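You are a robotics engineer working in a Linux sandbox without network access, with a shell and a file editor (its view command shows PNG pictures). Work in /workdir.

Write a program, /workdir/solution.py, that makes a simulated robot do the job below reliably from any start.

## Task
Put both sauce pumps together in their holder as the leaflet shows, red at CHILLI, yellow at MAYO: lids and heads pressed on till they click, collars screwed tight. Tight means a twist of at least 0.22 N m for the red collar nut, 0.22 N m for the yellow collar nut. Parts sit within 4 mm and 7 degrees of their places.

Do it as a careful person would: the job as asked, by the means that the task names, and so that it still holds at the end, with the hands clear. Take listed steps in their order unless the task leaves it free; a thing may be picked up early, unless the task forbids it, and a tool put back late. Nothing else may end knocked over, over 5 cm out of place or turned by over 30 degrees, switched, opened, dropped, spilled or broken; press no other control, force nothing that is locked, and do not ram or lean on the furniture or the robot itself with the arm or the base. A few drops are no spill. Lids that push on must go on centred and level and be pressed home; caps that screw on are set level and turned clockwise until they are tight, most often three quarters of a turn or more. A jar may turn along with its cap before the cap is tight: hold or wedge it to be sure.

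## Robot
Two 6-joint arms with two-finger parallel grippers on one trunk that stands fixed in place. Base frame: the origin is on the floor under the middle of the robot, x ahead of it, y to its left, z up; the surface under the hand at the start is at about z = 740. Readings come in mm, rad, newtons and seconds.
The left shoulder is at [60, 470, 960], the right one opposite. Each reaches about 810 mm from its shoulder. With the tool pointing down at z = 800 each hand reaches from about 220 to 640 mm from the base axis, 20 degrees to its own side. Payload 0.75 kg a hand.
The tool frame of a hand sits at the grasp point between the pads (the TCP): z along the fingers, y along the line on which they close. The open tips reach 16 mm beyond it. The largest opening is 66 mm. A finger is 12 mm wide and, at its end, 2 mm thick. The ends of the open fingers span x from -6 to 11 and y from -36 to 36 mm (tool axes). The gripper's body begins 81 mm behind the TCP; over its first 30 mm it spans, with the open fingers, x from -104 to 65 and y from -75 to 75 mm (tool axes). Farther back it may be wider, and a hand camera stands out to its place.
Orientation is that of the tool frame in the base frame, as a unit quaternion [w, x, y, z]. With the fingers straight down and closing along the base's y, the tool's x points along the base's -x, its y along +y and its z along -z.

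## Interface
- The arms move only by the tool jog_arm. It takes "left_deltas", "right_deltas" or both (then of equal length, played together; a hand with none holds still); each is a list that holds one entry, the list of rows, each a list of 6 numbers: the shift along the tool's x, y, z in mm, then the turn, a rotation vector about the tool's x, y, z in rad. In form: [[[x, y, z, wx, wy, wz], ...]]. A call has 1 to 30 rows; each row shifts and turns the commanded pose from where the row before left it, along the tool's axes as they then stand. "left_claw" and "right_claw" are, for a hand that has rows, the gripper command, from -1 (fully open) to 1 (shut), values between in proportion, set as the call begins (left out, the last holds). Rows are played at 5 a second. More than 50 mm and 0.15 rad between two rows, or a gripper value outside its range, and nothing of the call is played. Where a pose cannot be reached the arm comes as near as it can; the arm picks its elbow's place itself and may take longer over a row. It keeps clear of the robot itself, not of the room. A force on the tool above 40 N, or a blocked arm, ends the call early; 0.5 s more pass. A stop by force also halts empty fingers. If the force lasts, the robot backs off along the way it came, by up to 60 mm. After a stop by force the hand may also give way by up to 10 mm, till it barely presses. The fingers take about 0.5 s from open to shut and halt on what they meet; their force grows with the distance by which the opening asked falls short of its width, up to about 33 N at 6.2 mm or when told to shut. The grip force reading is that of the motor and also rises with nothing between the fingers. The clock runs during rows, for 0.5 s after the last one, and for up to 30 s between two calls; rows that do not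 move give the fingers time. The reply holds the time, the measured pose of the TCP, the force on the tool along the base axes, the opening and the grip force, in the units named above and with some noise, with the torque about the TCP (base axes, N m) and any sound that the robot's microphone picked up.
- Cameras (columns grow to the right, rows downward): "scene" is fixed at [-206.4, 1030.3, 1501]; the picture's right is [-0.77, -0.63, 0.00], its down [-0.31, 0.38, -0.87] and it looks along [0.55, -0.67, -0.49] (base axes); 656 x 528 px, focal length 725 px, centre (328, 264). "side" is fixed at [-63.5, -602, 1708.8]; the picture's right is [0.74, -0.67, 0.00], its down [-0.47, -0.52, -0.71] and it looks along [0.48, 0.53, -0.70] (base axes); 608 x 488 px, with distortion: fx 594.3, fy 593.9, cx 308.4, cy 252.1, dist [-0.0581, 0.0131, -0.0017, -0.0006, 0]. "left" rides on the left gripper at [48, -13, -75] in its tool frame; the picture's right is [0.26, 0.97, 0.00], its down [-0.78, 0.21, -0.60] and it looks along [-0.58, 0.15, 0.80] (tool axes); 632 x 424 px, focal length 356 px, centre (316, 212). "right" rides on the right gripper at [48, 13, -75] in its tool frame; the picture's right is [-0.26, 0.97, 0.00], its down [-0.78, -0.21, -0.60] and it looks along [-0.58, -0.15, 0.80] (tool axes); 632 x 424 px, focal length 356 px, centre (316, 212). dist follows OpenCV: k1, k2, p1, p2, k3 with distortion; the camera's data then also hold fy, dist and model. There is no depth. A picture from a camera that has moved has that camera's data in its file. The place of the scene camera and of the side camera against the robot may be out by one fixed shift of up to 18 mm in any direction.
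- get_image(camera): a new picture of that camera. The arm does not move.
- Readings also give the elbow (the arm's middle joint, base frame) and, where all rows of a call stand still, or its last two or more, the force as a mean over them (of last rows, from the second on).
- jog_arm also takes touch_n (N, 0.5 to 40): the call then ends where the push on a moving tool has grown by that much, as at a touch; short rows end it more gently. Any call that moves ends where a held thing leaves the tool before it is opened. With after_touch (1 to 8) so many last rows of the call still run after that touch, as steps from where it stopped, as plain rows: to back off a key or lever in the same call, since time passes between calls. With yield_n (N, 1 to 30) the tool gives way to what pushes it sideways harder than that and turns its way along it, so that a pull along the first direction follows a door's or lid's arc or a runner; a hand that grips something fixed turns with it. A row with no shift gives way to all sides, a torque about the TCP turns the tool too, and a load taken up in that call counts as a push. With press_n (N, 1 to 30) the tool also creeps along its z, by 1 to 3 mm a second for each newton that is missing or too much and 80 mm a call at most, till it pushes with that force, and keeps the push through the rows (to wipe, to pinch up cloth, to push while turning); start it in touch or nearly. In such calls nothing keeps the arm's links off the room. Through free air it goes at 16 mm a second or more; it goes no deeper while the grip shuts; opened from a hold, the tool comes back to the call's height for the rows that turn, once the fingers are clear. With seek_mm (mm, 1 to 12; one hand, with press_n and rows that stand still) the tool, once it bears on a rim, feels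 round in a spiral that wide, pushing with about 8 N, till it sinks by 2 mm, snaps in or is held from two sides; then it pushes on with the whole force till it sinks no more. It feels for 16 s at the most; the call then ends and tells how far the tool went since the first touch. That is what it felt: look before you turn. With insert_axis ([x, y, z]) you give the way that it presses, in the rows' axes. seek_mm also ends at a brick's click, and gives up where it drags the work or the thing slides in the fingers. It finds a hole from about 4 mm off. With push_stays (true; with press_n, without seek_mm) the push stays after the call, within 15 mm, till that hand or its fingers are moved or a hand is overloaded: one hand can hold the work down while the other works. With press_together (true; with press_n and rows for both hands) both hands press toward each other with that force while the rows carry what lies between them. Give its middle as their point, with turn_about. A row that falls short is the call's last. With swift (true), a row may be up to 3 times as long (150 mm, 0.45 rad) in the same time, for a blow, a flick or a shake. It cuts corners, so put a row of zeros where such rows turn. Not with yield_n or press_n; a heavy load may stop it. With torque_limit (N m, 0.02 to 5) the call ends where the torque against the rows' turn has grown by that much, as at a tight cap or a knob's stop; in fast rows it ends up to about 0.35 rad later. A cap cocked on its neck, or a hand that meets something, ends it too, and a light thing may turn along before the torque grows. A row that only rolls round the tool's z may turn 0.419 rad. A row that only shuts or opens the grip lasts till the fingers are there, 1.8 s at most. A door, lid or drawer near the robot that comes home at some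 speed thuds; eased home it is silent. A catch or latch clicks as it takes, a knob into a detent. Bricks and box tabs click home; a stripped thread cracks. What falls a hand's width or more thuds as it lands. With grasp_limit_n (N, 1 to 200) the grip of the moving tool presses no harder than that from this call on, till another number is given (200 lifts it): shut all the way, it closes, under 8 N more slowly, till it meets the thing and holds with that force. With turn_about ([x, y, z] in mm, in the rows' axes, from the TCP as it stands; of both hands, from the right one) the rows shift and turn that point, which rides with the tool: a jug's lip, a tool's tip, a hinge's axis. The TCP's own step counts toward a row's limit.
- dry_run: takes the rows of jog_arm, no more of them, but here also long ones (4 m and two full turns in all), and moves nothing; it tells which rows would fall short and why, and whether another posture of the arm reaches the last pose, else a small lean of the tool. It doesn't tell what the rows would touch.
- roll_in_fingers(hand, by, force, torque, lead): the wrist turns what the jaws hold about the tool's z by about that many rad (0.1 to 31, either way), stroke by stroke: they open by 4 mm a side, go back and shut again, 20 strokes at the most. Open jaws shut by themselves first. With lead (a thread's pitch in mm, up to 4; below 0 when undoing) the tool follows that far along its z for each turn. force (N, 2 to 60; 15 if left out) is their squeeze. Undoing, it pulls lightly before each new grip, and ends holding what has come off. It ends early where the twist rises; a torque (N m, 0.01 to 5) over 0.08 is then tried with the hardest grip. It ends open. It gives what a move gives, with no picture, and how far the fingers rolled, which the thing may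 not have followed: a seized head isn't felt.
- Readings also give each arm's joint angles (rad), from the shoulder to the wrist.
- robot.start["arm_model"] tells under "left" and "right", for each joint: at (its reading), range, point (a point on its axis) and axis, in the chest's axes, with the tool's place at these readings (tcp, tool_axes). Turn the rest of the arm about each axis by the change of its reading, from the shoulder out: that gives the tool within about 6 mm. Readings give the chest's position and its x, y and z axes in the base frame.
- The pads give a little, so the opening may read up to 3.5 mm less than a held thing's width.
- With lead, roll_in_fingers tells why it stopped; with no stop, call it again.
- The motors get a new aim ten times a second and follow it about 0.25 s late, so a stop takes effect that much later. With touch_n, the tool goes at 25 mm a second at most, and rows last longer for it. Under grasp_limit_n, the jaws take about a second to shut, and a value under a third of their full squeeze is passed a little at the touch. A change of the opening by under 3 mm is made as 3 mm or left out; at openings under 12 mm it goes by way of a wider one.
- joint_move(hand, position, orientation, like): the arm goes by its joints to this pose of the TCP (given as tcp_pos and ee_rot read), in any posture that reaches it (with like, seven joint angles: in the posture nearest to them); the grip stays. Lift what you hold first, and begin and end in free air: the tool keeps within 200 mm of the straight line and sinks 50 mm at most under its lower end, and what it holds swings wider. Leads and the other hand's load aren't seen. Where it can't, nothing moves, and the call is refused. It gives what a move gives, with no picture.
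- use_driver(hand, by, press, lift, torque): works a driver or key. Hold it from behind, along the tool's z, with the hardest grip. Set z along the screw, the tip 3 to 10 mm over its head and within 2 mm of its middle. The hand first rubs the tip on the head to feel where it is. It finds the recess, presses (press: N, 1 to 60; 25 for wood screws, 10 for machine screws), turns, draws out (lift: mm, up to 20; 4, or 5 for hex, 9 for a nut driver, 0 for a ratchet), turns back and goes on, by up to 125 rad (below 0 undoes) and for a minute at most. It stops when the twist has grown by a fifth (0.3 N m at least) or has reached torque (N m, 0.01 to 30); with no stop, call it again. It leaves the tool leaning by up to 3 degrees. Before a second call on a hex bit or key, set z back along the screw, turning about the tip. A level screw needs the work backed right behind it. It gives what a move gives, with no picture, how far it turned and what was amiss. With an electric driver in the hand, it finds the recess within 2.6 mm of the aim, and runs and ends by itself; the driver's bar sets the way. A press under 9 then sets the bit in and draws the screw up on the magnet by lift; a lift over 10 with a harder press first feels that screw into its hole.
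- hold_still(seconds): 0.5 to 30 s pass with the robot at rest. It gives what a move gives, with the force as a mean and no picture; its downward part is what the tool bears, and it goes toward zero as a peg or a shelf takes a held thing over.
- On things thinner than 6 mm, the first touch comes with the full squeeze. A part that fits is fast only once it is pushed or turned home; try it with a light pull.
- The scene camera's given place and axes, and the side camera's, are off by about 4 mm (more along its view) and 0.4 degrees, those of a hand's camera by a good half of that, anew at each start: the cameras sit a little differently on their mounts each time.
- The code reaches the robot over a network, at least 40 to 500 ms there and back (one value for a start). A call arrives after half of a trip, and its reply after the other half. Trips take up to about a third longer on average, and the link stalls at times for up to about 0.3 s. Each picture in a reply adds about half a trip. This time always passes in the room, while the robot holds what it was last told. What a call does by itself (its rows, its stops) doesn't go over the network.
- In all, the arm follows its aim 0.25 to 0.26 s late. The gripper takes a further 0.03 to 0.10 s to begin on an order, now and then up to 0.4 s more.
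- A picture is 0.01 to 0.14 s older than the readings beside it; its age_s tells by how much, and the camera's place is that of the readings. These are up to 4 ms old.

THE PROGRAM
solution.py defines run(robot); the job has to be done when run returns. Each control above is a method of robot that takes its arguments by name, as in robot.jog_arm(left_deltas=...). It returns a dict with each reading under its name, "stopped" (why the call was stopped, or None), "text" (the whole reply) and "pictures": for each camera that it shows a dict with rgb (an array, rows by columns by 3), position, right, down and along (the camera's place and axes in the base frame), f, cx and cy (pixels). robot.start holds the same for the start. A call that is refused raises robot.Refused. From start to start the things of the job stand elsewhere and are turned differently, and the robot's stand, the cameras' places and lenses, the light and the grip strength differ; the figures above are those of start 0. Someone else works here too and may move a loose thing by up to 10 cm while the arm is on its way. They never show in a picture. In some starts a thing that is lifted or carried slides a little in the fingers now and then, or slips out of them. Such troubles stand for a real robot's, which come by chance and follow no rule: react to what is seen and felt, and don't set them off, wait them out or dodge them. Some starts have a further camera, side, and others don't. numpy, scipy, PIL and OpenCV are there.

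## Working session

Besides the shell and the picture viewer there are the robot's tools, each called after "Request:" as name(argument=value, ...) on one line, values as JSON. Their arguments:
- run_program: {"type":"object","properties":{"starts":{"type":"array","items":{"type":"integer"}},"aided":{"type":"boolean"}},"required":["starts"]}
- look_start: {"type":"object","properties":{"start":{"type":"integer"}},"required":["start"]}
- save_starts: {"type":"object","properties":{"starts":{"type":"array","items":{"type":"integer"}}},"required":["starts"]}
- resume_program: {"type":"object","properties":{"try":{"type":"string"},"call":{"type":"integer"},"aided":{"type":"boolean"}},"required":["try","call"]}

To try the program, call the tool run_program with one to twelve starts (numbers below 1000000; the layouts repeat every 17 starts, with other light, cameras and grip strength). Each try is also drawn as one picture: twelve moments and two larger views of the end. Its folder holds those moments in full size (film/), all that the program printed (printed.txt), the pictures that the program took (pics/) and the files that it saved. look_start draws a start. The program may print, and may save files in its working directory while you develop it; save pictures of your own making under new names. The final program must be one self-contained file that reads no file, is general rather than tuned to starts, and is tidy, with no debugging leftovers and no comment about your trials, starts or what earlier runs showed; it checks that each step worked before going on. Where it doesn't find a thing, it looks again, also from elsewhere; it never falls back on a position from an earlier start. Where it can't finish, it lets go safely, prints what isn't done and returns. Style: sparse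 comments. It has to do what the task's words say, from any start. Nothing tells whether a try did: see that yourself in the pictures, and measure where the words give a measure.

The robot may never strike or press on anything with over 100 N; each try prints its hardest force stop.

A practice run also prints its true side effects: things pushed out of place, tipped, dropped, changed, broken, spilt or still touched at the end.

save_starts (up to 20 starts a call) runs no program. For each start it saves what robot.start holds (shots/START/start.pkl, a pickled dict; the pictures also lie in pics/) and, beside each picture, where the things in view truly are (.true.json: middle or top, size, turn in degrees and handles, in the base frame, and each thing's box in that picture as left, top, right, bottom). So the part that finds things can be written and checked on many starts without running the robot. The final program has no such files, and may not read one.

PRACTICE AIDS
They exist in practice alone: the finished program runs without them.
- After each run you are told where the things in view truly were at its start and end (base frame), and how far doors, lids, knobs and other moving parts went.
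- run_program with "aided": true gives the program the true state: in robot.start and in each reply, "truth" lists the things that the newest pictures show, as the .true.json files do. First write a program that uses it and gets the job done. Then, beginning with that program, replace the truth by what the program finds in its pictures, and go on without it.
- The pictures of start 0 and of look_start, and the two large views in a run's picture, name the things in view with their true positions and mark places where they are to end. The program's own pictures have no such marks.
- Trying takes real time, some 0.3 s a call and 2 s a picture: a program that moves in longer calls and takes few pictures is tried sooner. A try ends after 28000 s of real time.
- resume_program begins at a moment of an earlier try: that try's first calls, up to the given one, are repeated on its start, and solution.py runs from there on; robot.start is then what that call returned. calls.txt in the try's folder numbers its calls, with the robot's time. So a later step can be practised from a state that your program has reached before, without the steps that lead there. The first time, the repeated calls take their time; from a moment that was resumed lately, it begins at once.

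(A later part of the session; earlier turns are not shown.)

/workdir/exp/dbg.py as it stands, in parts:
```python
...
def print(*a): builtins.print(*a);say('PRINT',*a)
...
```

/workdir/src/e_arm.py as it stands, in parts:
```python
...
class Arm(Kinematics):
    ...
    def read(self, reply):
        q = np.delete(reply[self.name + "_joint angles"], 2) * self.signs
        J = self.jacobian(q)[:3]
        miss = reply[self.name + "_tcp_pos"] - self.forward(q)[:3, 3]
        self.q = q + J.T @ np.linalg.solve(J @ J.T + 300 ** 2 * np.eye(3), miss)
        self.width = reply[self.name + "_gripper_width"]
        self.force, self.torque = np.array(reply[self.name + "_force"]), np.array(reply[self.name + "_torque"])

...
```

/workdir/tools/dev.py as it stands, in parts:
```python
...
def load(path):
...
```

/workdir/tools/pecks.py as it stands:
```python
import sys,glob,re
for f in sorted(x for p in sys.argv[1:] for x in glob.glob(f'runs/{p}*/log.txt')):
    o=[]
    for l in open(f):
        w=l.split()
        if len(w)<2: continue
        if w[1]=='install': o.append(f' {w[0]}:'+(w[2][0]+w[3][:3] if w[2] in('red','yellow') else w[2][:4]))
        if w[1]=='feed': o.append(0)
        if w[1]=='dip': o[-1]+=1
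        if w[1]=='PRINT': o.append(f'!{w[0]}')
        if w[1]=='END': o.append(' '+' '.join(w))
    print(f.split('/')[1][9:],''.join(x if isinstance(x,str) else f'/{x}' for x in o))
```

```bash
cd /workdir; cat src/g_plan.py
```

```text
# ---------------------------------------------------------------- planning grips, routes and viewpoints

# Where each part may be gripped: the height on it, its width there, and how far along the tool's z the pads meet it.
GRIPS = {"jar": [(100, 3.1, 4)], "lid": [(23, 37.7, 10)], "ball": [(0, 12.2, 13)], "nut": [(14, 49.3, 10)],
         "barrel": [(125, 37.4, 11), (100, 28.4, 11), (75, 28.4, 11)], "spring": [(38, 20.1, 12.5), (24, 20.1, 12.5)],
         "plunger": [(66, 10.5, 14), (52, 10.5, 14), (35, 10.5, 14)], "head": [(14, 32.3, 10)]}
# An overturned part is gripped only to be handed over: a point on it, the line of closing, its width and the pad's place.
STOPGAPS = {"lid": [((0, 30, 10), Y, 27, 10)], "nut": [((0, 0, 10), Y, 49.3, 11)],
            "head": [((0, -34, 17), X, 7.3, 13), ((0, -34, 17), Z, 7.3, 13)]}
JAR_WALL = 40.3
Grip = collections.namedtuple("Grip", "T width opening cost stopgap")
Stroke = collections.namedtuple("Stroke", "cost arm grip T angle")
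Touch = collections.namedtuple("Touch", "cost arm T width")
Handover = collections.namedtuple("Handover", "cost grip T")


def cheapest(plans):
    best = min(plans, key=lambda plan: plan.cost)
    if not np.isfinite(best.cost):
        raise Trouble("no hand has room for the next step")
    return best


def hand_spheres():
    """Spheres that fill the shut hand: x, y, z, radius, and the way each moves as the jaws open."""
    spheres = []
    for z, side in itertools.product((16, 12, 7, 1, -6, -15, -26, -38, -52, -66), (-1, 1)):
        x0, x1, y0, y1 = (np.interp(-z, -FINGER[:, 0], column) for column in FINGER.T[1:])
        r = (y1 - y0) / 2
        spheres.append(grid(np.linspace(x0 + r, x1 - r, 3), [side * (y0 + r)], [z], [r], [side]))
    for box in HAND_BODY:
        r = (box.high - box.low).min() / 2
        axes = [np.linspace(a + r, b - r, int(np.ceil((b - a - 2 * r) / (1.5 * r))) + 1) for a, b in zip(box.low, box.high)]
        spheres.append(grid(*axes, [1.3 * r], [0]))
    return np.concatenate(spheres)


SPHERES = hand_spheres()


def turns_about(point, rotations):
    return np.array([turned(pose(), R, point) for R in rotations])


SPINS = turns_about(0 * Z, yaws(range(0, 360, 10)))


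@functools.cache
def symmetries(kind):
    """The turns in a part's own frame that leave it as it is."""
    tips = {"ball": range(-60, 61, 12), "spring": (0, 180)}.get(kind, [0])
    tips = turns_about(SHAPES[kind].middle * Z, [rot(tip * DEG * Y) for tip in tips])
    return SPINS[:1] if kind == "head" else (SPINS[:, None] @ tips).reshape(-1, 4, 4)


@functools.cache
def grips(kind):
    """All ways to hold a part, as poses of the tool in the part's frame."""
    leans = [0] if kind == "ball" else range(-136, 137, 8) if kind in LYING_TILTS else range(-72, 73, 8)
    walls = (-JAR_WALL, JAR_WALL) if kind == "jar" else [0]
    bearings = (45, 65, 90, 115, 135, 225, 245, 270, 295, 315) if kind == "head" else [0]
    found = []
    for (height, width, pad), lean, wall, yaw, spare in itertools.product(GRIPS[kind], leans, walls, bearings, (22, 11)):
        R = hand_turn(yaw * DEG, lean * DEG, yaw * DEG)
        cost = 11 / spare + 0.2 * (lean < 0) + abs(wall) * (lean / 300) ** 2 + (GRIPS[kind][0][0] - height) / 40
        found.append((pose([0, wall, height] - R @ [PADS[0], 0, pad], R), width, min(width + spare, OPEN), cost, False))
    return Grip(*map(np.array, zip(*found)))


def stopgap_grips(kind):
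    found = []
    for (point, line, width, pad), side, lean, spare in itertools.product(STOPGAPS[kind], (-1, 1), range(0, 360, 12), (20, 11)):
        R = swing(Y, side * line) @ rot(lean * DEG * Y)
        found.append((pose(point - R @ [PADS[0], 0, pad], R), width, min(width + spare, OPEN), 11 / spare, True))
    return Grip(*map(np.array, zip(*found)))


def nth(grip, index):
    return Grip(*(column[index] for column in grip))


def way_out(poses):
    """Upward, as far as the fingers can slide that way past what lies between them; else backward."""
    up = unit(Z - poses[..., 2:3, 1] * poses[..., :3, 1])
    return np.where(up[..., 2:] > 0.8, up, -poses[..., :3, 2])


class Scene:
    def __init__(self, arms):
        self.arms, self.things = arms, []

    def all(self, kind):
        return [t for t in self.things if t.kind == kind]

    def home(self, arm):
        return pose((330, 480 * arm.side, 1040), hand_turn())

    def obstacles(self, arm, ignore=()):
        return [t for t in self.things if t.hand is not arm and t not in ignore] + [Thing("trunk", "grey", pose())]

    def limbs_at(self, arm, T, width):
        elbow, wrist, _ = arm.links(arm.inverse(T))
        return [Thing("hand" if width > 2 else "fist", "grey", T), Thing("forearm", "grey", pose(elbow, swing(Z, wrist - elbow)))]

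    def limbs(self, arm, claimed=True):
        """An arm as obstacles, with the places that its hand is about to go to."""
        return self.limbs_at(arm, arm.tool, arm.width) + [Thing("hand", "grey", T) for T in claimed * arm.claim]

    def gaps(self, P, radii, obstacles, horizon):
        """The free room round each sphere, up to the horizon."""
        wall = min([t.T[0, 3] + t.shape.high[0] - 10 for t in self.all("leaflet")], default=np.inf)
        radii = np.broadcast_to(radii, P.shape[:-1])
        gap = np.minimum(np.minimum(P[..., 2] - TABLE, wall - P[..., 0]) - radii, horizon)
        coordinates = np.moveaxis(P, -1, 0).astype(np.float32, order="C")
        low, high = coordinates - (radii + horizon), coordinates + (radii + horizon)
        for thing in obstacles:
            extra = 12 if thing.kind in ("hand", "forearm") else 0
            hull = apply(thing.place, thing.shape.hull)
            near = ((high > hull.min(0)[:, None, None] - extra) & (low < hull.max(0)[:, None, None] + extra)).all(0)
            if near.any():
                gap[near] = np.minimum(gap[near], room(thing, P[near]) - radii[near] - extra)
        return gap

    def hand_gaps(self, arm, poses, opening, obstacles, horizon, loaded=False):
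        local = SPHERES[:, :3] + np.multiply.outer(np.broadcast_to(opening, len(poses)) / 2, SPHERES[:, 4:] * Y)
        radii = SPHERES[:, 3]
        if loaded and arm.held:
            load = apply(arm.held.T, np.concatenate([apply(T, solid.skin) for solid, T in arm.held.shape.solids]))
            local = np.concatenate([local, np.broadcast_to(load, (len(poses), *load.shape))], 1)
            radii = np.r_[radii, np.zeros(len(load))]
        return self.gaps(local @ np.swapaxes(poses[:, :3, :3], 1, 2) + poses[:, None, :3, 3], radii, obstacles, horizon)

    def clearance(self, arm, T, opening):
        return self.hand_gaps(arm, T[None], opening, self.obstacles(arm), 25, True).min()

    def rate(self, arm, poses, opening, rise, obstacles):
        """The cost of coming down to each pose from a height, by joint limits, lean and room."""
        opening, up = np.broadcast_to(opening, poses.shape[:-2]), way_out(poses)
        cost = np.maximum(arm.strain(shifted(poses, -3 * up)), arm.strain(shifted(poses, np.array(rise)[..., None] * up)) / 2)
        lean = np.arccos(np.clip(-poses[..., 2, 2], -1, 1)) / (45 * DEG)
        cost += lean ** 2 + lean ** 4 / 4 + np.where(up[..., 2] > 0.8, 12 * (1 - up[..., 2]), 8)
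        for height in [h for h in (0, 15, 45, 90) if h <= np.max(rise)]:
            possible = np.isfinite(cost)
            gaps = self.hand_gaps(arm, shifted(poses, height * up)[possible], opening[possible], obstacles, 9)
            tight = np.where(gaps > -3, ((9 - gaps) / 6) ** 3 + 15 * (gaps < 0.5) * (1.5 - gaps), np.inf)
            cost[possible] += (tight.max(1) + 0.1 * tight.sum(1)) / (2 if height else 1)
        return cost

    def rate_grips(self, arm, part, grip, T):
        """Tool poses and their costs, for each grip and each turn, with the part resting at this pose."""
        poses = T @ symmetries(part.kind) @ grip.T[..., None, :, :]
        obstacles = self.obstacles(arm, [part]) + [Thing(part.kind, part.colour, T)]
        return poses, self.rate(arm, poses, np.array(grip.opening)[..., None], 60, obstacles)

    def rate_fitting(self, arm, part, grip, pump):
        """The same for letting go of the part in the pump; a head is best set on with its spout already right."""
        seat = pump.seat(part.kind)
        turns = SPINS if part.kind != "ball" else symmetries("ball")
        poses = shifted(seat, UNFASTENED.get(part.kind, 0) * Z) @ turns @ grip.T[..., None, :, :]
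        guide, lead, _ = ENTRIES[part.kind][0]
        rise = pump.mouth(guide)[2] - lead - seat[2, 3] + HOVER
        if part.kind in DROPPED_IN:
            tips = finger_sections(0, 1)[:2].reshape(-1, 3)
            lowest = (poses[..., 2, :3] @ tips.T).min(-1) + poses[..., 2, 3]
            drop = pump.mouth(guide)[2] + 2.5 - lowest
            poses, rise = shifted(poses, drop[..., None] * Z), rise - drop
        cost = self.rate(arm, poses, np.array(grip.opening)[..., None], np.maximum(rise, 45), self.obstacles(arm, [part]))
        return poses, cost + (part.kind == "head") * 0.4 * np.sqrt(np.abs(1 - turns[:, 0, 0]))

    def spare_places(self, part, share=1):
        """Poses of the part on a free spot of the table between the arms: standing, or lying in various directions."""
        spots = grid([290, 320, 350], np.arange(-120, 121, 20), [TABLE + 20])
        free = np.min([room(t, spots) for t in self.things if t is not part], 0)
        spot = spots[(np.minimum(free, part.shape.reach + 60) - 0.2 * np.abs(spots[:, 1])).argmax()]
        turns = [] if part.kind == "barrel" else list(yaws(range(0, 360, 45 if part.kind == "head" else 360)))
        if part.kind == "barrel" or part.kind in LYING_TILTS and abs(part.axis[2]) < 0.5:
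            turns += list(yaws(range(0, 360, 30)) @ rot(LYING_TILTS[part.kind][0] * DEG * Y))
        turns = [rot((1 - share) * rotvec(swing(R[:, 2], part.axis))) @ R for R in turns]
        return [pose(np.r_[(spot - R @ part.shape.middle)[:2], TABLE - (part.shape.hull @ R[2]).min()], R) for R in turns]

    def plan_transfer(self, part, pump, set_downs):
        """The arm and grip to take the part with, and where to set it down first if that is easier than one move."""
        overturned = part.kind in STOPGAPS and part.tilt > 55 * DEG
        grip = stopgap_grips(part.kind) if overturned else grips(part.kind)
        taking = np.array([self.rate_grips(arm, part, grip, part.T)[1].min(1) for arm in self.arms]) + grip.cost
        fitting = np.array(0 if overturned else [self.rate_fitting(arm, part, grip, pump)[1].min(1) for arm in self.arms])
        plans = [(taking + fitting, None)]
        if part.kind != "ball" and plans[0][0].min() > taking.min() + fitting.min() + 2:
            for place in self.spare_places(part):
                there = np.array([self.rate_grips(arm, part, grip, place)[1].min(1) for arm in self.arms])
                plans.append((taking + there / 3 + (there + grip.cost + fitting).min() + 0.5 + 3 * set_downs, place))
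        cost, place = min(plans, key=lambda plan: plan[0].min())
        if not np.isfinite(cost.min()):
            raise Trouble(f"no grip brings the {part} to its place")
        arm, best = np.unravel_index(cost.argmin(), cost.shape)
        return self.arms[arm], nth(grip, best), place

    def second_grips(self, arm):
        """The best few grips with which the other hand can take the held part and stand it up."""
        part, grip = arm.held, grips(arm.held.kind)
        hand = Thing("fingers", "grey", pose((300, 0, 1500)), hand_shape(part.grip.opening))
        holds, obstacles = symmetries(part.kind)[::3] @ grip.T[:, None], [hand, Thing(part.kind, part.colour, hand.T @ part.T)]
        cost = (grip.cost + self.rate_grips(arm.other, part, grip, self.spare_places(part)[0])[1].min(1))[:, None]
        for back in (0, 30):
            poses = hand.T @ part.T @ holds.reshape(-1, 4, 4) @ pose(-back * Z)
            gaps = self.hand_gaps(arm.other, poses, grip.opening.repeat(holds.shape[1]), obstacles, 15)
            cost = cost + np.where(gaps > 0, ((15 - gaps) / 12) ** 4, np.inf).sum(1).reshape(holds.shape[:2])
        best = zip(*np.unravel_index(np.argsort(cost, None)[:10], cost.shape))
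        return [nth(grip, i)._replace(T=holds[i, j], cost=cost[i, j]) for i, j in best]

    def plan_handover(self, arm):
        """Where a hand is to hold out its part, and the other hand's grip on it."""
        offers = np.tile(pose(), (4000, 1, 1))
        offers[:, :3, :3] = Rotation.random(len(offers), 0).as_matrix()
        offers[:, :3, 3] = np.random.default_rng(0).uniform((300, -120, 950), (480, 120, 1150), (len(offers), 3))
        giving, plans = arm.strain(offers) + arm.strain(offers @ pose(-50 * Z)) + 2 * offers[:, 2, 2], []
        for grip in self.second_grips(arm):
            takes = offers @ arm.held.T @ grip.T
            cost = grip.cost + giving + arm.other.strain(takes) + arm.other.strain(takes @ pose(-80 * Z)) + 2 * takes[:, 2, 2]
            for k in np.argsort(cost)[:8]:
                free = self.hand_gaps(arm, np.array([offers[k], takes[k]]), OPEN, self.obstacles(arm), 60).min()
                plans.append(Handover(cost[k] + (6 - free / 10 if free > 25 else np.inf), grip, offers[k]))
        return cheapest(plans)

    def plan_stroke(self, arm, part, angle, beside=()):
        """How the arm best turns a seated part about its axis, by as much of the angle as one stroke can do."""
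        grip, steps = grips(part.kind), np.arange(min(int(abs(angle) / (10 * DEG)), 17) + 2)
        poses = turned(part.T, swing(part.axis, Z), part.at(14)) @ SPINS @ grip.T[:, None]
        cost = self.rate(arm, poses, grip.opening[:, None], 50, [*self.obstacles(arm, [part]), *beside]) + 3 * grip.cost[:, None]
        arcs = (np.arange(len(symmetries(part.kind)))[:, None] + steps * (1 if angle > 0 else -1)) % len(SPINS)
        cost = np.maximum.accumulate(cost[:, arcs], -1)[..., 1:] + 9 / (steps[1:] - 0.7)
        best, start, length = np.unravel_index(cost.argmin(), cost.shape)
        angle = np.sign(angle) * min(abs(angle), (length + 1) * 10 * DEG)
        return Stroke(cost.min(), arm, nth(grip, best), poses[best, start], angle)

    def plan_touches(self, arm, centre, radius, width, leans):
        """The best few poses for setting the fingertips down on a circle, pointing to its middle."""
        poses = []
        for toward, lean, flip in grid(np.arange(0, 360, 15), leans, (0, 180)) * DEG:
            R = hand_turn(toward + flip, lean, toward)
            tip = [FINGER[0, 2] * (1 - np.sign(R[2, 0].round(2))) / 2, 0, FINGER[0, 0]]
            poses.append(pose(centre - radius * heading(toward) - R @ tip, R))
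        costs = self.rate(arm, shifted(np.array(poses), 6 * Z), width, 30, self.obstacles(arm))
        return [Touch(costs[k], arm, poses[k], width) for k in np.argsort(costs)[:4]]

    def plan_brace(self, nut, lid, angle):
        """Where one hand bears on the lid so that the other has room to turn the nut."""
        touches = [touch for arm in self.arms for touch in self.plan_touches(arm, lid.at(12), 37, 0, (40, 48, 56, 64))]
        return cheapest([t._replace(cost=t.cost + self.plan_stroke(t.arm.other, nut, angle, self.limbs_at(t.arm, t.T, 0)).cost)
                         for t in touches])

    def route(self, arm, goal, opening):
        """Stops on a free way to the goal, from a few raised and drawn-in copies of both ends."""
        ends = np.array([arm.tool, goal])
        detours = np.array([shifted(T, up * Z - back * unit((T[:3, 3] - arm.shoulder) * [1, 1, 0]))
                            for T in ends for up, back in grid([0, 50, 120, 200], [0, 70, 150])[1:]] + [self.home(arm)])
        stops = np.concatenate([ends, detours[np.isfinite(arm.strain(detours))]])
        obstacles = self.obstacles(arm) + self.limbs(arm.other)
        free = self.hand_gaps(arm, stops, opening, obstacles, 25, True).min(1)
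        least = min(6, free[:2].min() - 1.5)
        stops = stops[free > least]
        q = arm.inverse(stops) * [500, 450, 350, 150, 200, 80]
        lengths, checked = norm(q[:, None] - q) + 60, set()
        while True:
            total, previous = dijkstra(lengths, indices=1, return_predecessors=True)
            if not np.isfinite(total[0]):
                raise Trouble(f"the {arm.name} arm finds no free way")
            way = [0]
            while way[-1] != 1:
                way.append(previous[way[-1]])
            legs = set(itertools.pairwise(way)) - checked
            if not legs:
                return stops[way[1:]]
            for i, j in legs:
                free = self.hand_gaps(arm, arm.sweep(stops[i], stops[j]), opening, obstacles, 25, True).min(1)
                lengths[j, i] += ((25 - free) ** 2).sum() if free.min() > least else np.inf
            checked |= legs

    def viewpoints(self, arm, point, distance, elevation, views=(), ignore=()):
        """Tool poses that show a point in the gap between the fingers, best first, from other sides than the given views."""
        mount = arm.mount[:3, 3]
        sight = unit(24 * Z - mount)
        around, down, roll, far = grid(np.arange(0, 360, 15) * DEG, np.minimum(elevation + np.array([0, 12, 26]) * DEG, 90 * DEG),
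                                       np.arange(0, 360, 30) * DEG, distance * np.array([1, 1.25, 1.6])).T
        R = Rotation.from_euler("ZYZ", np.c_[around, np.pi / 2 + down, roll]).as_matrix() @ swing(sight, Z)
        poses, along = np.tile(pose(), (len(R), 1, 1)), R @ sight
        poses[:, :3, :3], poses[:, :3, 3] = R, point - far[:, None] * along - R @ mount
        cost = arm.strain(poses) + 2 * far / distance + down / (30 * DEG) + 0.15 * norm(arm.inverse(poses) - arm.q)
        for view in views:
            cost += 3 / (0.2 + norm(np.cross(along, unit(point - view.eye)))) + 1 / (0.3 + norm(rotvec(R @ view.tool[:3, :3].T)))
        best = np.argsort(cost)[:min(400, np.isfinite(cost).sum())]
        free = self.hand_gaps(arm, poses[best], OPEN, self.obstacles(arm) + self.limbs(arm.other), 40).min(1)
        steps = np.linspace(0.2, 0.8, 12)
        line = point - (far[:, None] * along)[best, None] * steps[:, None]
        hidden = -self.gaps(line, 20 * (1 - steps), self.obstacles(arm, ignore) + self.limbs(arm.other, False), 0).min(1)
        cost = cost[best] + np.where(free > 20, (40 - free) / 20, np.inf) + hidden / 8
        return poses[best[np.argsort(cost)[:np.isfinite(cost).sum()]]]
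```

```bash
cd /workdir; sed -n 776,800p runs/059_start437/log.txt | cut -c1-140; echo; sed -n 62,92p runs/059_start461/log.txt | cut -c1-140; echo;  sed -n 400,425p runs/059_start464/log.txt | cut -c1-140; echo; tail -32 runs/059_start305/log.txt | cut -c1-170
```

```text
1442      match yellow head 0.22 d[-1.9 -0.  -0.8 -0.2  3.4  0.4] 
1442      match yellow head 0.54 d[ 0.   0.   0.  -0.   0.4 -0.1] 
1442      fit head 0.48/199 d[ 0.7 -0.7  0.1 -0.8 -4.4 -1.5] | holder 0.44/24 d[-2.9 -3.5 -0.   0.   0.   1.9] | lid 0.73/81 d[ 0.4 -1.1 -0.
1442     inspect right (15) lean 24
1442   PRINT the right hand has no room there; trying again
1442   back_off  
1442   fit_part yellow head 
1442    insert right 
1442   PRINT the right hand has no room there; trying again
1442   back_off  
1442   fit_part yellow head 
1442    set_down right 
1454      match yellow head 0.61 d[-0.2  0.8 -0.6  0.4  4.2 -0. ] 
1454      match yellow head 0.68 d[-0.  -0.   0.1 -0.   0.   0. ] 
1454     inspect right (6) lean 19
1459     settle  (0) [ 0.8  0.1  1.1  0.2 -0.4  0.1]
1460     descend  (1) [ 0.6 -0.3 -3.2] F[-2.8 -3.9  8.6] 
1462    locate yellow head 
1478     around
1478     best  (0) yellow head [288.2  -1.3 753.2]
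1478     best  (0) yellow head [288.8  -0.1 752.1]
1478     rival yellow head 0.66/373 T0 
1478     rival yellow head 0.66/374 T0 
1478     rival yellow head 0.35/402 T175 
1478      match yellow head 0.65 d[-0.   0.  -0.1  0.1 -0.   0. ] 

 157    insert right 
 171      match yellow jar 0.66 d[-1.7  6.3 -4.5 -4.3 -1.6  2.3] 
 171      match yellow jar 0.57 d[-4.7 -1.6  4.8  1.1 -2.   0.6] 
 171      fit jar 0.76/411 d[-1.9  6.1 -2.1 -3.6 -1.3  3.2] | holder 0.79/312 d[ 1.2 -0.4  0.  -0.1 -0.  -0.7] slack [0. 0. 0.] [ 0.3 -0.6  
 171     inspect right (11) lean 40
 171   PRINT the right hand has no room there; trying again
 171   back_off  
 171   fit_part yellow jar 
 171    insert right 
 171   PRINT the right hand has no room there; trying again
 171   back_off  
 171   fit_part yellow jar 
 171    set_down right 
 183      match yellow jar 0.80 d[-0.7  0.4  0.5 -0.5 -0.4 -0.4] 
 183      match yellow jar 0.72 d[-0.8 -0.5  1.1  0.4 -0.2  0.1] 
 183     inspect right (6) lean 39
 191     settle  (3) [ 0.1 -0.7 -0.3 -0.5  1.3  0.1]
 192     descend  (1) [-1.1 -3.8 -3.3] F[-1.7 -3.6  2.2] 
 194    locate yellow jar 
 208     around
 208     best  (0) yellow jar [291.  -32.  795.2]
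 208     best  (0) None
 208     rival yellow jar 0.86/907 T0 
 208     rival yellow jar 0.85/908 T0 
 208      match yellow jar 0.86 d[-0.1  0.1  0.1  0.1  0.   0.2] 
 208     confirm yellow jar (0) True
 208    take left yellow jar 
 215      match yellow jar 0.75 d[-0.6  0.3  0.2 -0.1 -0.   2.3] 
 215     confirm yellow jar 0.26 (0) True
 215     around
 216      settle  (0) [-0.8 -0.4  0.6 -0.1  0.3  0.1]

 836      match spring 0.32 d[10.5  0.9  1.8 -0.9  7.7  0.1] 
 836      match spring 0.22 d[ 0.4 -0.5  1.8  0.2 -2.1 -1.1] 
 836      match spring 0.33 d[-6.4 -1.8 -1.2  0.3 -3.7  0.3] 
 836      match spring 0.18 d[ 2.6 -0.2  3.8 -0.5 -6.6 -0.4] 
 836      match spring 0.39 d[-0.3 -0.   0.1  0.1 -0.9 -0. ] 
 836      fit spring 0.52/162 d[ 0.2  0.5 -0.1 -0.  -0.9  0.1] | holder 0.89/95 d[0.  0.1 0.  0.  0.  0. ] | jar 0.80/154 d[ 0.  -0.1  0.1 -
 836     inspect left (17) lean 21
 836   PRINT the left hand has no room there; trying again
 836   back_off  
 836   fit_part spring 
 836    insert left 
 836   PRINT the left hand has no room there; trying again
 836   back_off  
 836   fit_part spring 
 836    set_down left 
 850      match spring 0.63 d[ 0.  -0.1 -1.  -0.3  0.3  0.1] 
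 850      match spring 0.65 d[-0.  -0.  -0.3 -0.1 -0.5  0. ] 
 850     inspect left (8) lean 20
 860     settle  (3) [-0.2  0.8 -0.2 -0.5  0.4  0.1]
 861     descend  (1) [-1.  -0.4 -2.3] F[-0.1  0.5  6.6] 
 863    locate spring 
 880     around
 880     best  (0) spring [289.5  -0.8 764. ]
 880     best  (0) None
 880     rival spring 0.69/183 T0 
 880     rival spring 0.69/184 T0 

2290     descend  (4) [-2.8 -1.7 -0.6] F[-0.9 -1.   9.7] 
2294      match yellow head 0.65 d[ 0.3  0.1 -1.6 -0.2  1.9 -0.5] 
2294      match yellow head 0.68 d[ 0.1  0.  -0.2  0.1  0.1 -0.1] 
2294      fit head 0.78/86 d[ 0.4  0.1 -1.8 -0.   2.  -0.7] | holder 0.74/91 d[ 0.8  0.6 -0.  -0.   0.  -0. ] | lid 0.93/110 d[1.  0.9 0.1 0.1 0.1 0. ] | barrel 0.00/0 d[
2294     inspect right (4) lean 41
2294     press right yellow head 21 
2295        > [493.2  48.  965.5] [-0.2  0.4 12.5] [  9. -12.  -5.] 32.8  
2296        > [492.7  47.3 965. ] [ 3.3  3.2 15.6] [9. 0. 3.] 32.8  
2297      !! right jog_arm None ['heard: snap'] [491.8  46.1 960.5] 32.8
2297        > [491.8  46.1 960.5] [-1.3 -2.3 16.8] [ 23. -23.   0.] 32.8  
2298        > [493.9  48.3 961.4] [-2.6 -4.1  3.8] [4. 1. 0.] 32.8  
2300    fasten right yellow head 
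2310       match yellow head 0.64 d[-0.8 -0.3 -0.2  0.9 -2.1 -0.2] 
2310      confirm yellow head (0) True
2310      fit head 0.70/238 d[-0.6 -0.1 -0.6  1.1 -2.3 -0.7] | holder 0.58/128 d[-1.  -0.8  0.  -0.  -0.   0.2] | lid 0.74/144 d[-0.9 -0.5 -0.1  0.  -0.1 -0. ] | barrel 0
2310     check_seat right yellow head (10) True [-5.2  0.3  1.4  0.1 -1.9 -0.3]
2310  Traceback (most recent call last):
  File "solution.py", line 2316, in run
    try: _run(robot)
         ~~~~^^^^^^^
  File "solution.py", line 2188, in run
    job.clear_hands()
    ~~~~~~~~~~~~~~~^^
  File "solution.py", line 2167, in clear_hands
    self.back_off()
    ~~~~~~~~~~~~~^^
  File "solution.py", line 2323, in back_off
    if TR[0]>9 or STATE['n']>2300: raise SystemError('too many troubles')
                                   ^^^^^^^^^^^^^^^^^^^^^^^^^^^^^^^^^^^^^^
SystemError: too many troubles

2310  END t=3710 cpu=270 mem=284
```

```bash
cd /workdir; python3 - <<'E'
import glob,re,pickle,numpy as np
for d in sorted(glob.glob('runs/059_start*')):
    cur=None;out=[];n=0
    for l in open(d+'/log.txt'):
        m=re.search(r'install (\w+)',l)
        if m: n+=1;cur=m[1]+'ry'[(n-1)%2]
        m=re.search(r"heard: ([^']*)",l)
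        if m: out.append(f'{cur}:{m[1]}')
    C=pickle.load(open(d+'/calls.pkl','rb'))
    G=[];last=-9
    for c in C:
        if 'twists' in c['by']:
            if c['n']-last>1: G.append([])
            G[-1].append((c['w'],c['M'][2]));last=c['n']
    res=[]
    for g in G:
        g=np.array(g)
        if g[0,0]>55: idle=g[:,1];res.append('|')
        else: res.append(f"{np.convolve(g[:,1]-idle[:len(g)],np.ones(3)/3).max():.2f}")
    print(d[-3:],*out,*res,open(d+'/log.txt').read().split('END')[-1].strip())
E
python3 tools/pecks.py runs/059_start* 2>&1 | tail -15 | cut -c1-220
```

```text
305 lidr:snap lidy:snap headr:snap heady:snap | 0.06 0.25 0.39 | 0.42 t=3710 cpu=270 mem=284
409 lidr:snap lidy:snap headr:snap heady:snap | 0.06 0.45 | 0.04 0.40 t=2616 cpu=226 mem=299
430 lidr:snap lidy:snap headr:snap heady:snap | 0.08 0.12 0.14 0.14 0.15 0.14 | 0.39 | 0.40 t=2940 cpu=229 mem=289
435 lidr:snap lidy:snap headr:snap heady:snap | 0.41 | 0.44 t=2826 cpu=206 mem=287
437 lidr:snap lidy:snap headr:snap heady:snap | 0.45 | 0.39 t=2588 cpu=216 mem=294
439 lidr:snap lidy:snap headr:snap heady:snap | 0.07 0.06 0.19 0.40 | 0.05 0.07 0.06 0.42 t=2864 cpu=250 mem=290
442 lidr:snap lidy:snap nuty:thud headr:snap heady:snap | 0.11 0.12 0.17 0.15 0.14 0.17 | 0.40 | 0.09 0.05 0.05 0.06 0.28 0.38 t=3057 cpu=218 mem=289
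449 lidr:snap lidy:snap headr:snap heady:snap | 0.39 | 0.40 t=2708 cpu=219 mem=292
452 lidr:snap lidy:snap headr:snap heady:snap | 0.41 | 0.45 t=2323 cpu=231 mem=286
461 lidr:snap lidy:snap headr:snap heady:snap | 0.05 0.08 0.05 0.05 0.24 0.41 | 0.09 0.09 0.31 0.42 t=2921 cpu=229 mem=287
464 lidr:snap lidy:snap headr:snap heady:snap | 0.40 | 0.07 0.07 0.08 0.11 0.10 0.11 | 0.38 t=2978 cpu=240 mem=287
479 lidr:snap lidy:snap headr:snap heady:snap | 0.07 0.06 0.06 0.07 0.09 0.12 | 0.43 | 0.06 0.36 t=2876 cpu=231 mem=290
```

```bash
cd /workdir; sed -n 1,40p solution.py; grep -n "#" solution.py | grep -v "^[0-9]*:# ----" | cut -c1-170; python3 -m pyflakes solution.py 2>&1 | head; grep -n "open(\|pickle\|print(" solution.py
```

```text
"""Assembles the twin sauce pump with two arms, guided by the hand cameras. Units: mm, rad, N."""
import os

os.environ.setdefault("OPENBLAS_NUM_THREADS", "1")

import collections
import contextlib
import functools
import itertools
import re

import cv2
import numpy as np
from scipy import ndimage
from scipy.sparse.csgraph import dijkstra
from scipy.spatial.transform import Rotation

cv2.setNumThreads(1)

DEG = np.pi / 180
X, Y, Z = np.eye(3)
TABLE = 740.0


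# ---------------------------------------------------------------- geometry

def norm(v):
    return np.sqrt(np.einsum("...i,...i", v, v))


def unit(v):
    return v / np.maximum(norm(v), 1e-9)[..., None]


def rot(v):
    return cv2.Rodrigues(np.asarray(v, float))[0]


def yaws(degrees):
    return np.array([rot(angle * DEG * Z) for angle in degrees])
369:# The parts in the leaflet's order, with the height of each one's foot (the ball's middle) above the floor of its well.
372:# How far short of its aim a part may stop and yet be in; a head goes stiffly onto its stem.
375:# The narrow places on a part's way down: whose top it has to pass, with which height of its own, and how far off it may be.
411:# Sections of a finger: z, its x range, and its inner and outer y beyond half the opening.
1045:# The share of its outline that has to show for a thing to count as seen, and as possibly seen.
1050:# Large things are known by their footprint, at the heights where all views from above show their colour.
1053:# What points down, in a part's own frame, when it has fallen over.
1055:# The heights on the holder and the pumps at which a fallen part may come to lie.
1301:# Where each part may be gripped: the height on it, its width there, and how far along the tool's z the pads meet it.
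1305:# An overturned part is gripped only to be handed over: a point on it, the line of closing, its width and the pad's place.
1600:# Where the left hand takes its first pictures (x, y, yaw, lean, bearing of the lean); the right hand mirrors them.
python3.13: No module named pyflakes
2161:                print(f"{trouble}; trying again")
2177:            print(f"Not done on the {pump.colour} pump: {missing}." if missing else f"The {pump.colour} pump is assembled.")
2186:        print(f"Giving up: {trouble}.")
```

```bash
cd /workdir; python3 - <<'E'
import glob,re,pickle,numpy as np
for d in sorted(glob.glob('runs/059_start*')):
    C=pickle.load(open(d+'/calls.pkl','rb'))
    G=[];last=-9
    for c in C:
        if 'twists' in c['by']:
            if c['n']-last>1: G.append([])
            G[-1].append((c['w'],c['M'][2]));last=c['n']
    for g in G:
        g=np.array(g)
        if g[0,0]>55: idle=g[:,1]
        else:
            f=g[:,1]-idle[:len(g)]
            if np.convolve(f,np.ones(3)/3).max()>.34: print(d[-3:],'prev',' '.join(f'{100*x:.0f}' for x in prev[-4:]),'|',' '.join(f'{100*x:.0f}' for x in f))
        prev=f if g[0,0]<=55 else []
E
```

```text
305 prev 19 23 18 34 | 29 41 47
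305 prev  | 16 11 22 32 28 30 44 34 37 47 43
409 prev 2 4 4 11 | 6 25 19 23 11 22 31 32 39 64
409 prev 3 2 4 0 | 12 9 18 35 35 42 42
430 prev  | 17 48 52
430 prev  | 7 27 29 22 31 32 37 34 37 37 45
435 prev  | 16 9 28 34 40 49
435 prev  | 29 28 48 57
437 prev  | 6 4 1 22 27 47 43 45
437 prev  | 3 10 15 33 35 34 40 43
439 prev 6 7 17 34 | 14 20 27 47 46
439 prev -1 5 5 4 | 9 2 4 12 10 27 38 27 39 40 46
442 prev  | 17 15 27 35 36 37 41 36 42
442 prev 13 21 29 33 | 13 39 36 35 27 26 30 38 43 32 40
449 prev  | 17 30 30 38 35 27 13 36 38 43
449 prev  | 12 32 37 50
452 prev  | 3 27 26 23 29 31 34 36 40 47
452 prev  | 33 33 47 55
461 prev 17 14 26 32 | 16 22 32 31 39 40 45
461 prev 22 21 30 41 | 6 38 46 41
464 prev  | 6 22 18 30 32 38 51
464 prev  | 13 16 28 33 22 16 33 40 39 34 40
479 prev  | 9 30 42 56
479 prev 4 4 4 3 | 8 10 24 22 19 29 36 33 38 32 33
```

```bash
cd /workdir; cmp solution.py final_v2.py && grep -c "debugging\|STATE\|SystemError" solution.py; tail -12 solution.py
```

```text
0


def run(robot):
    job = Job(robot)
    try:
        for kind, pump in itertools.product(SEATS, job.pumps):
            job.install(kind, pump)
    except Trouble as trouble:
        print(f"Giving up: {trouble}.")
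    finally:
        job.clear_hands()
    job.report()
```

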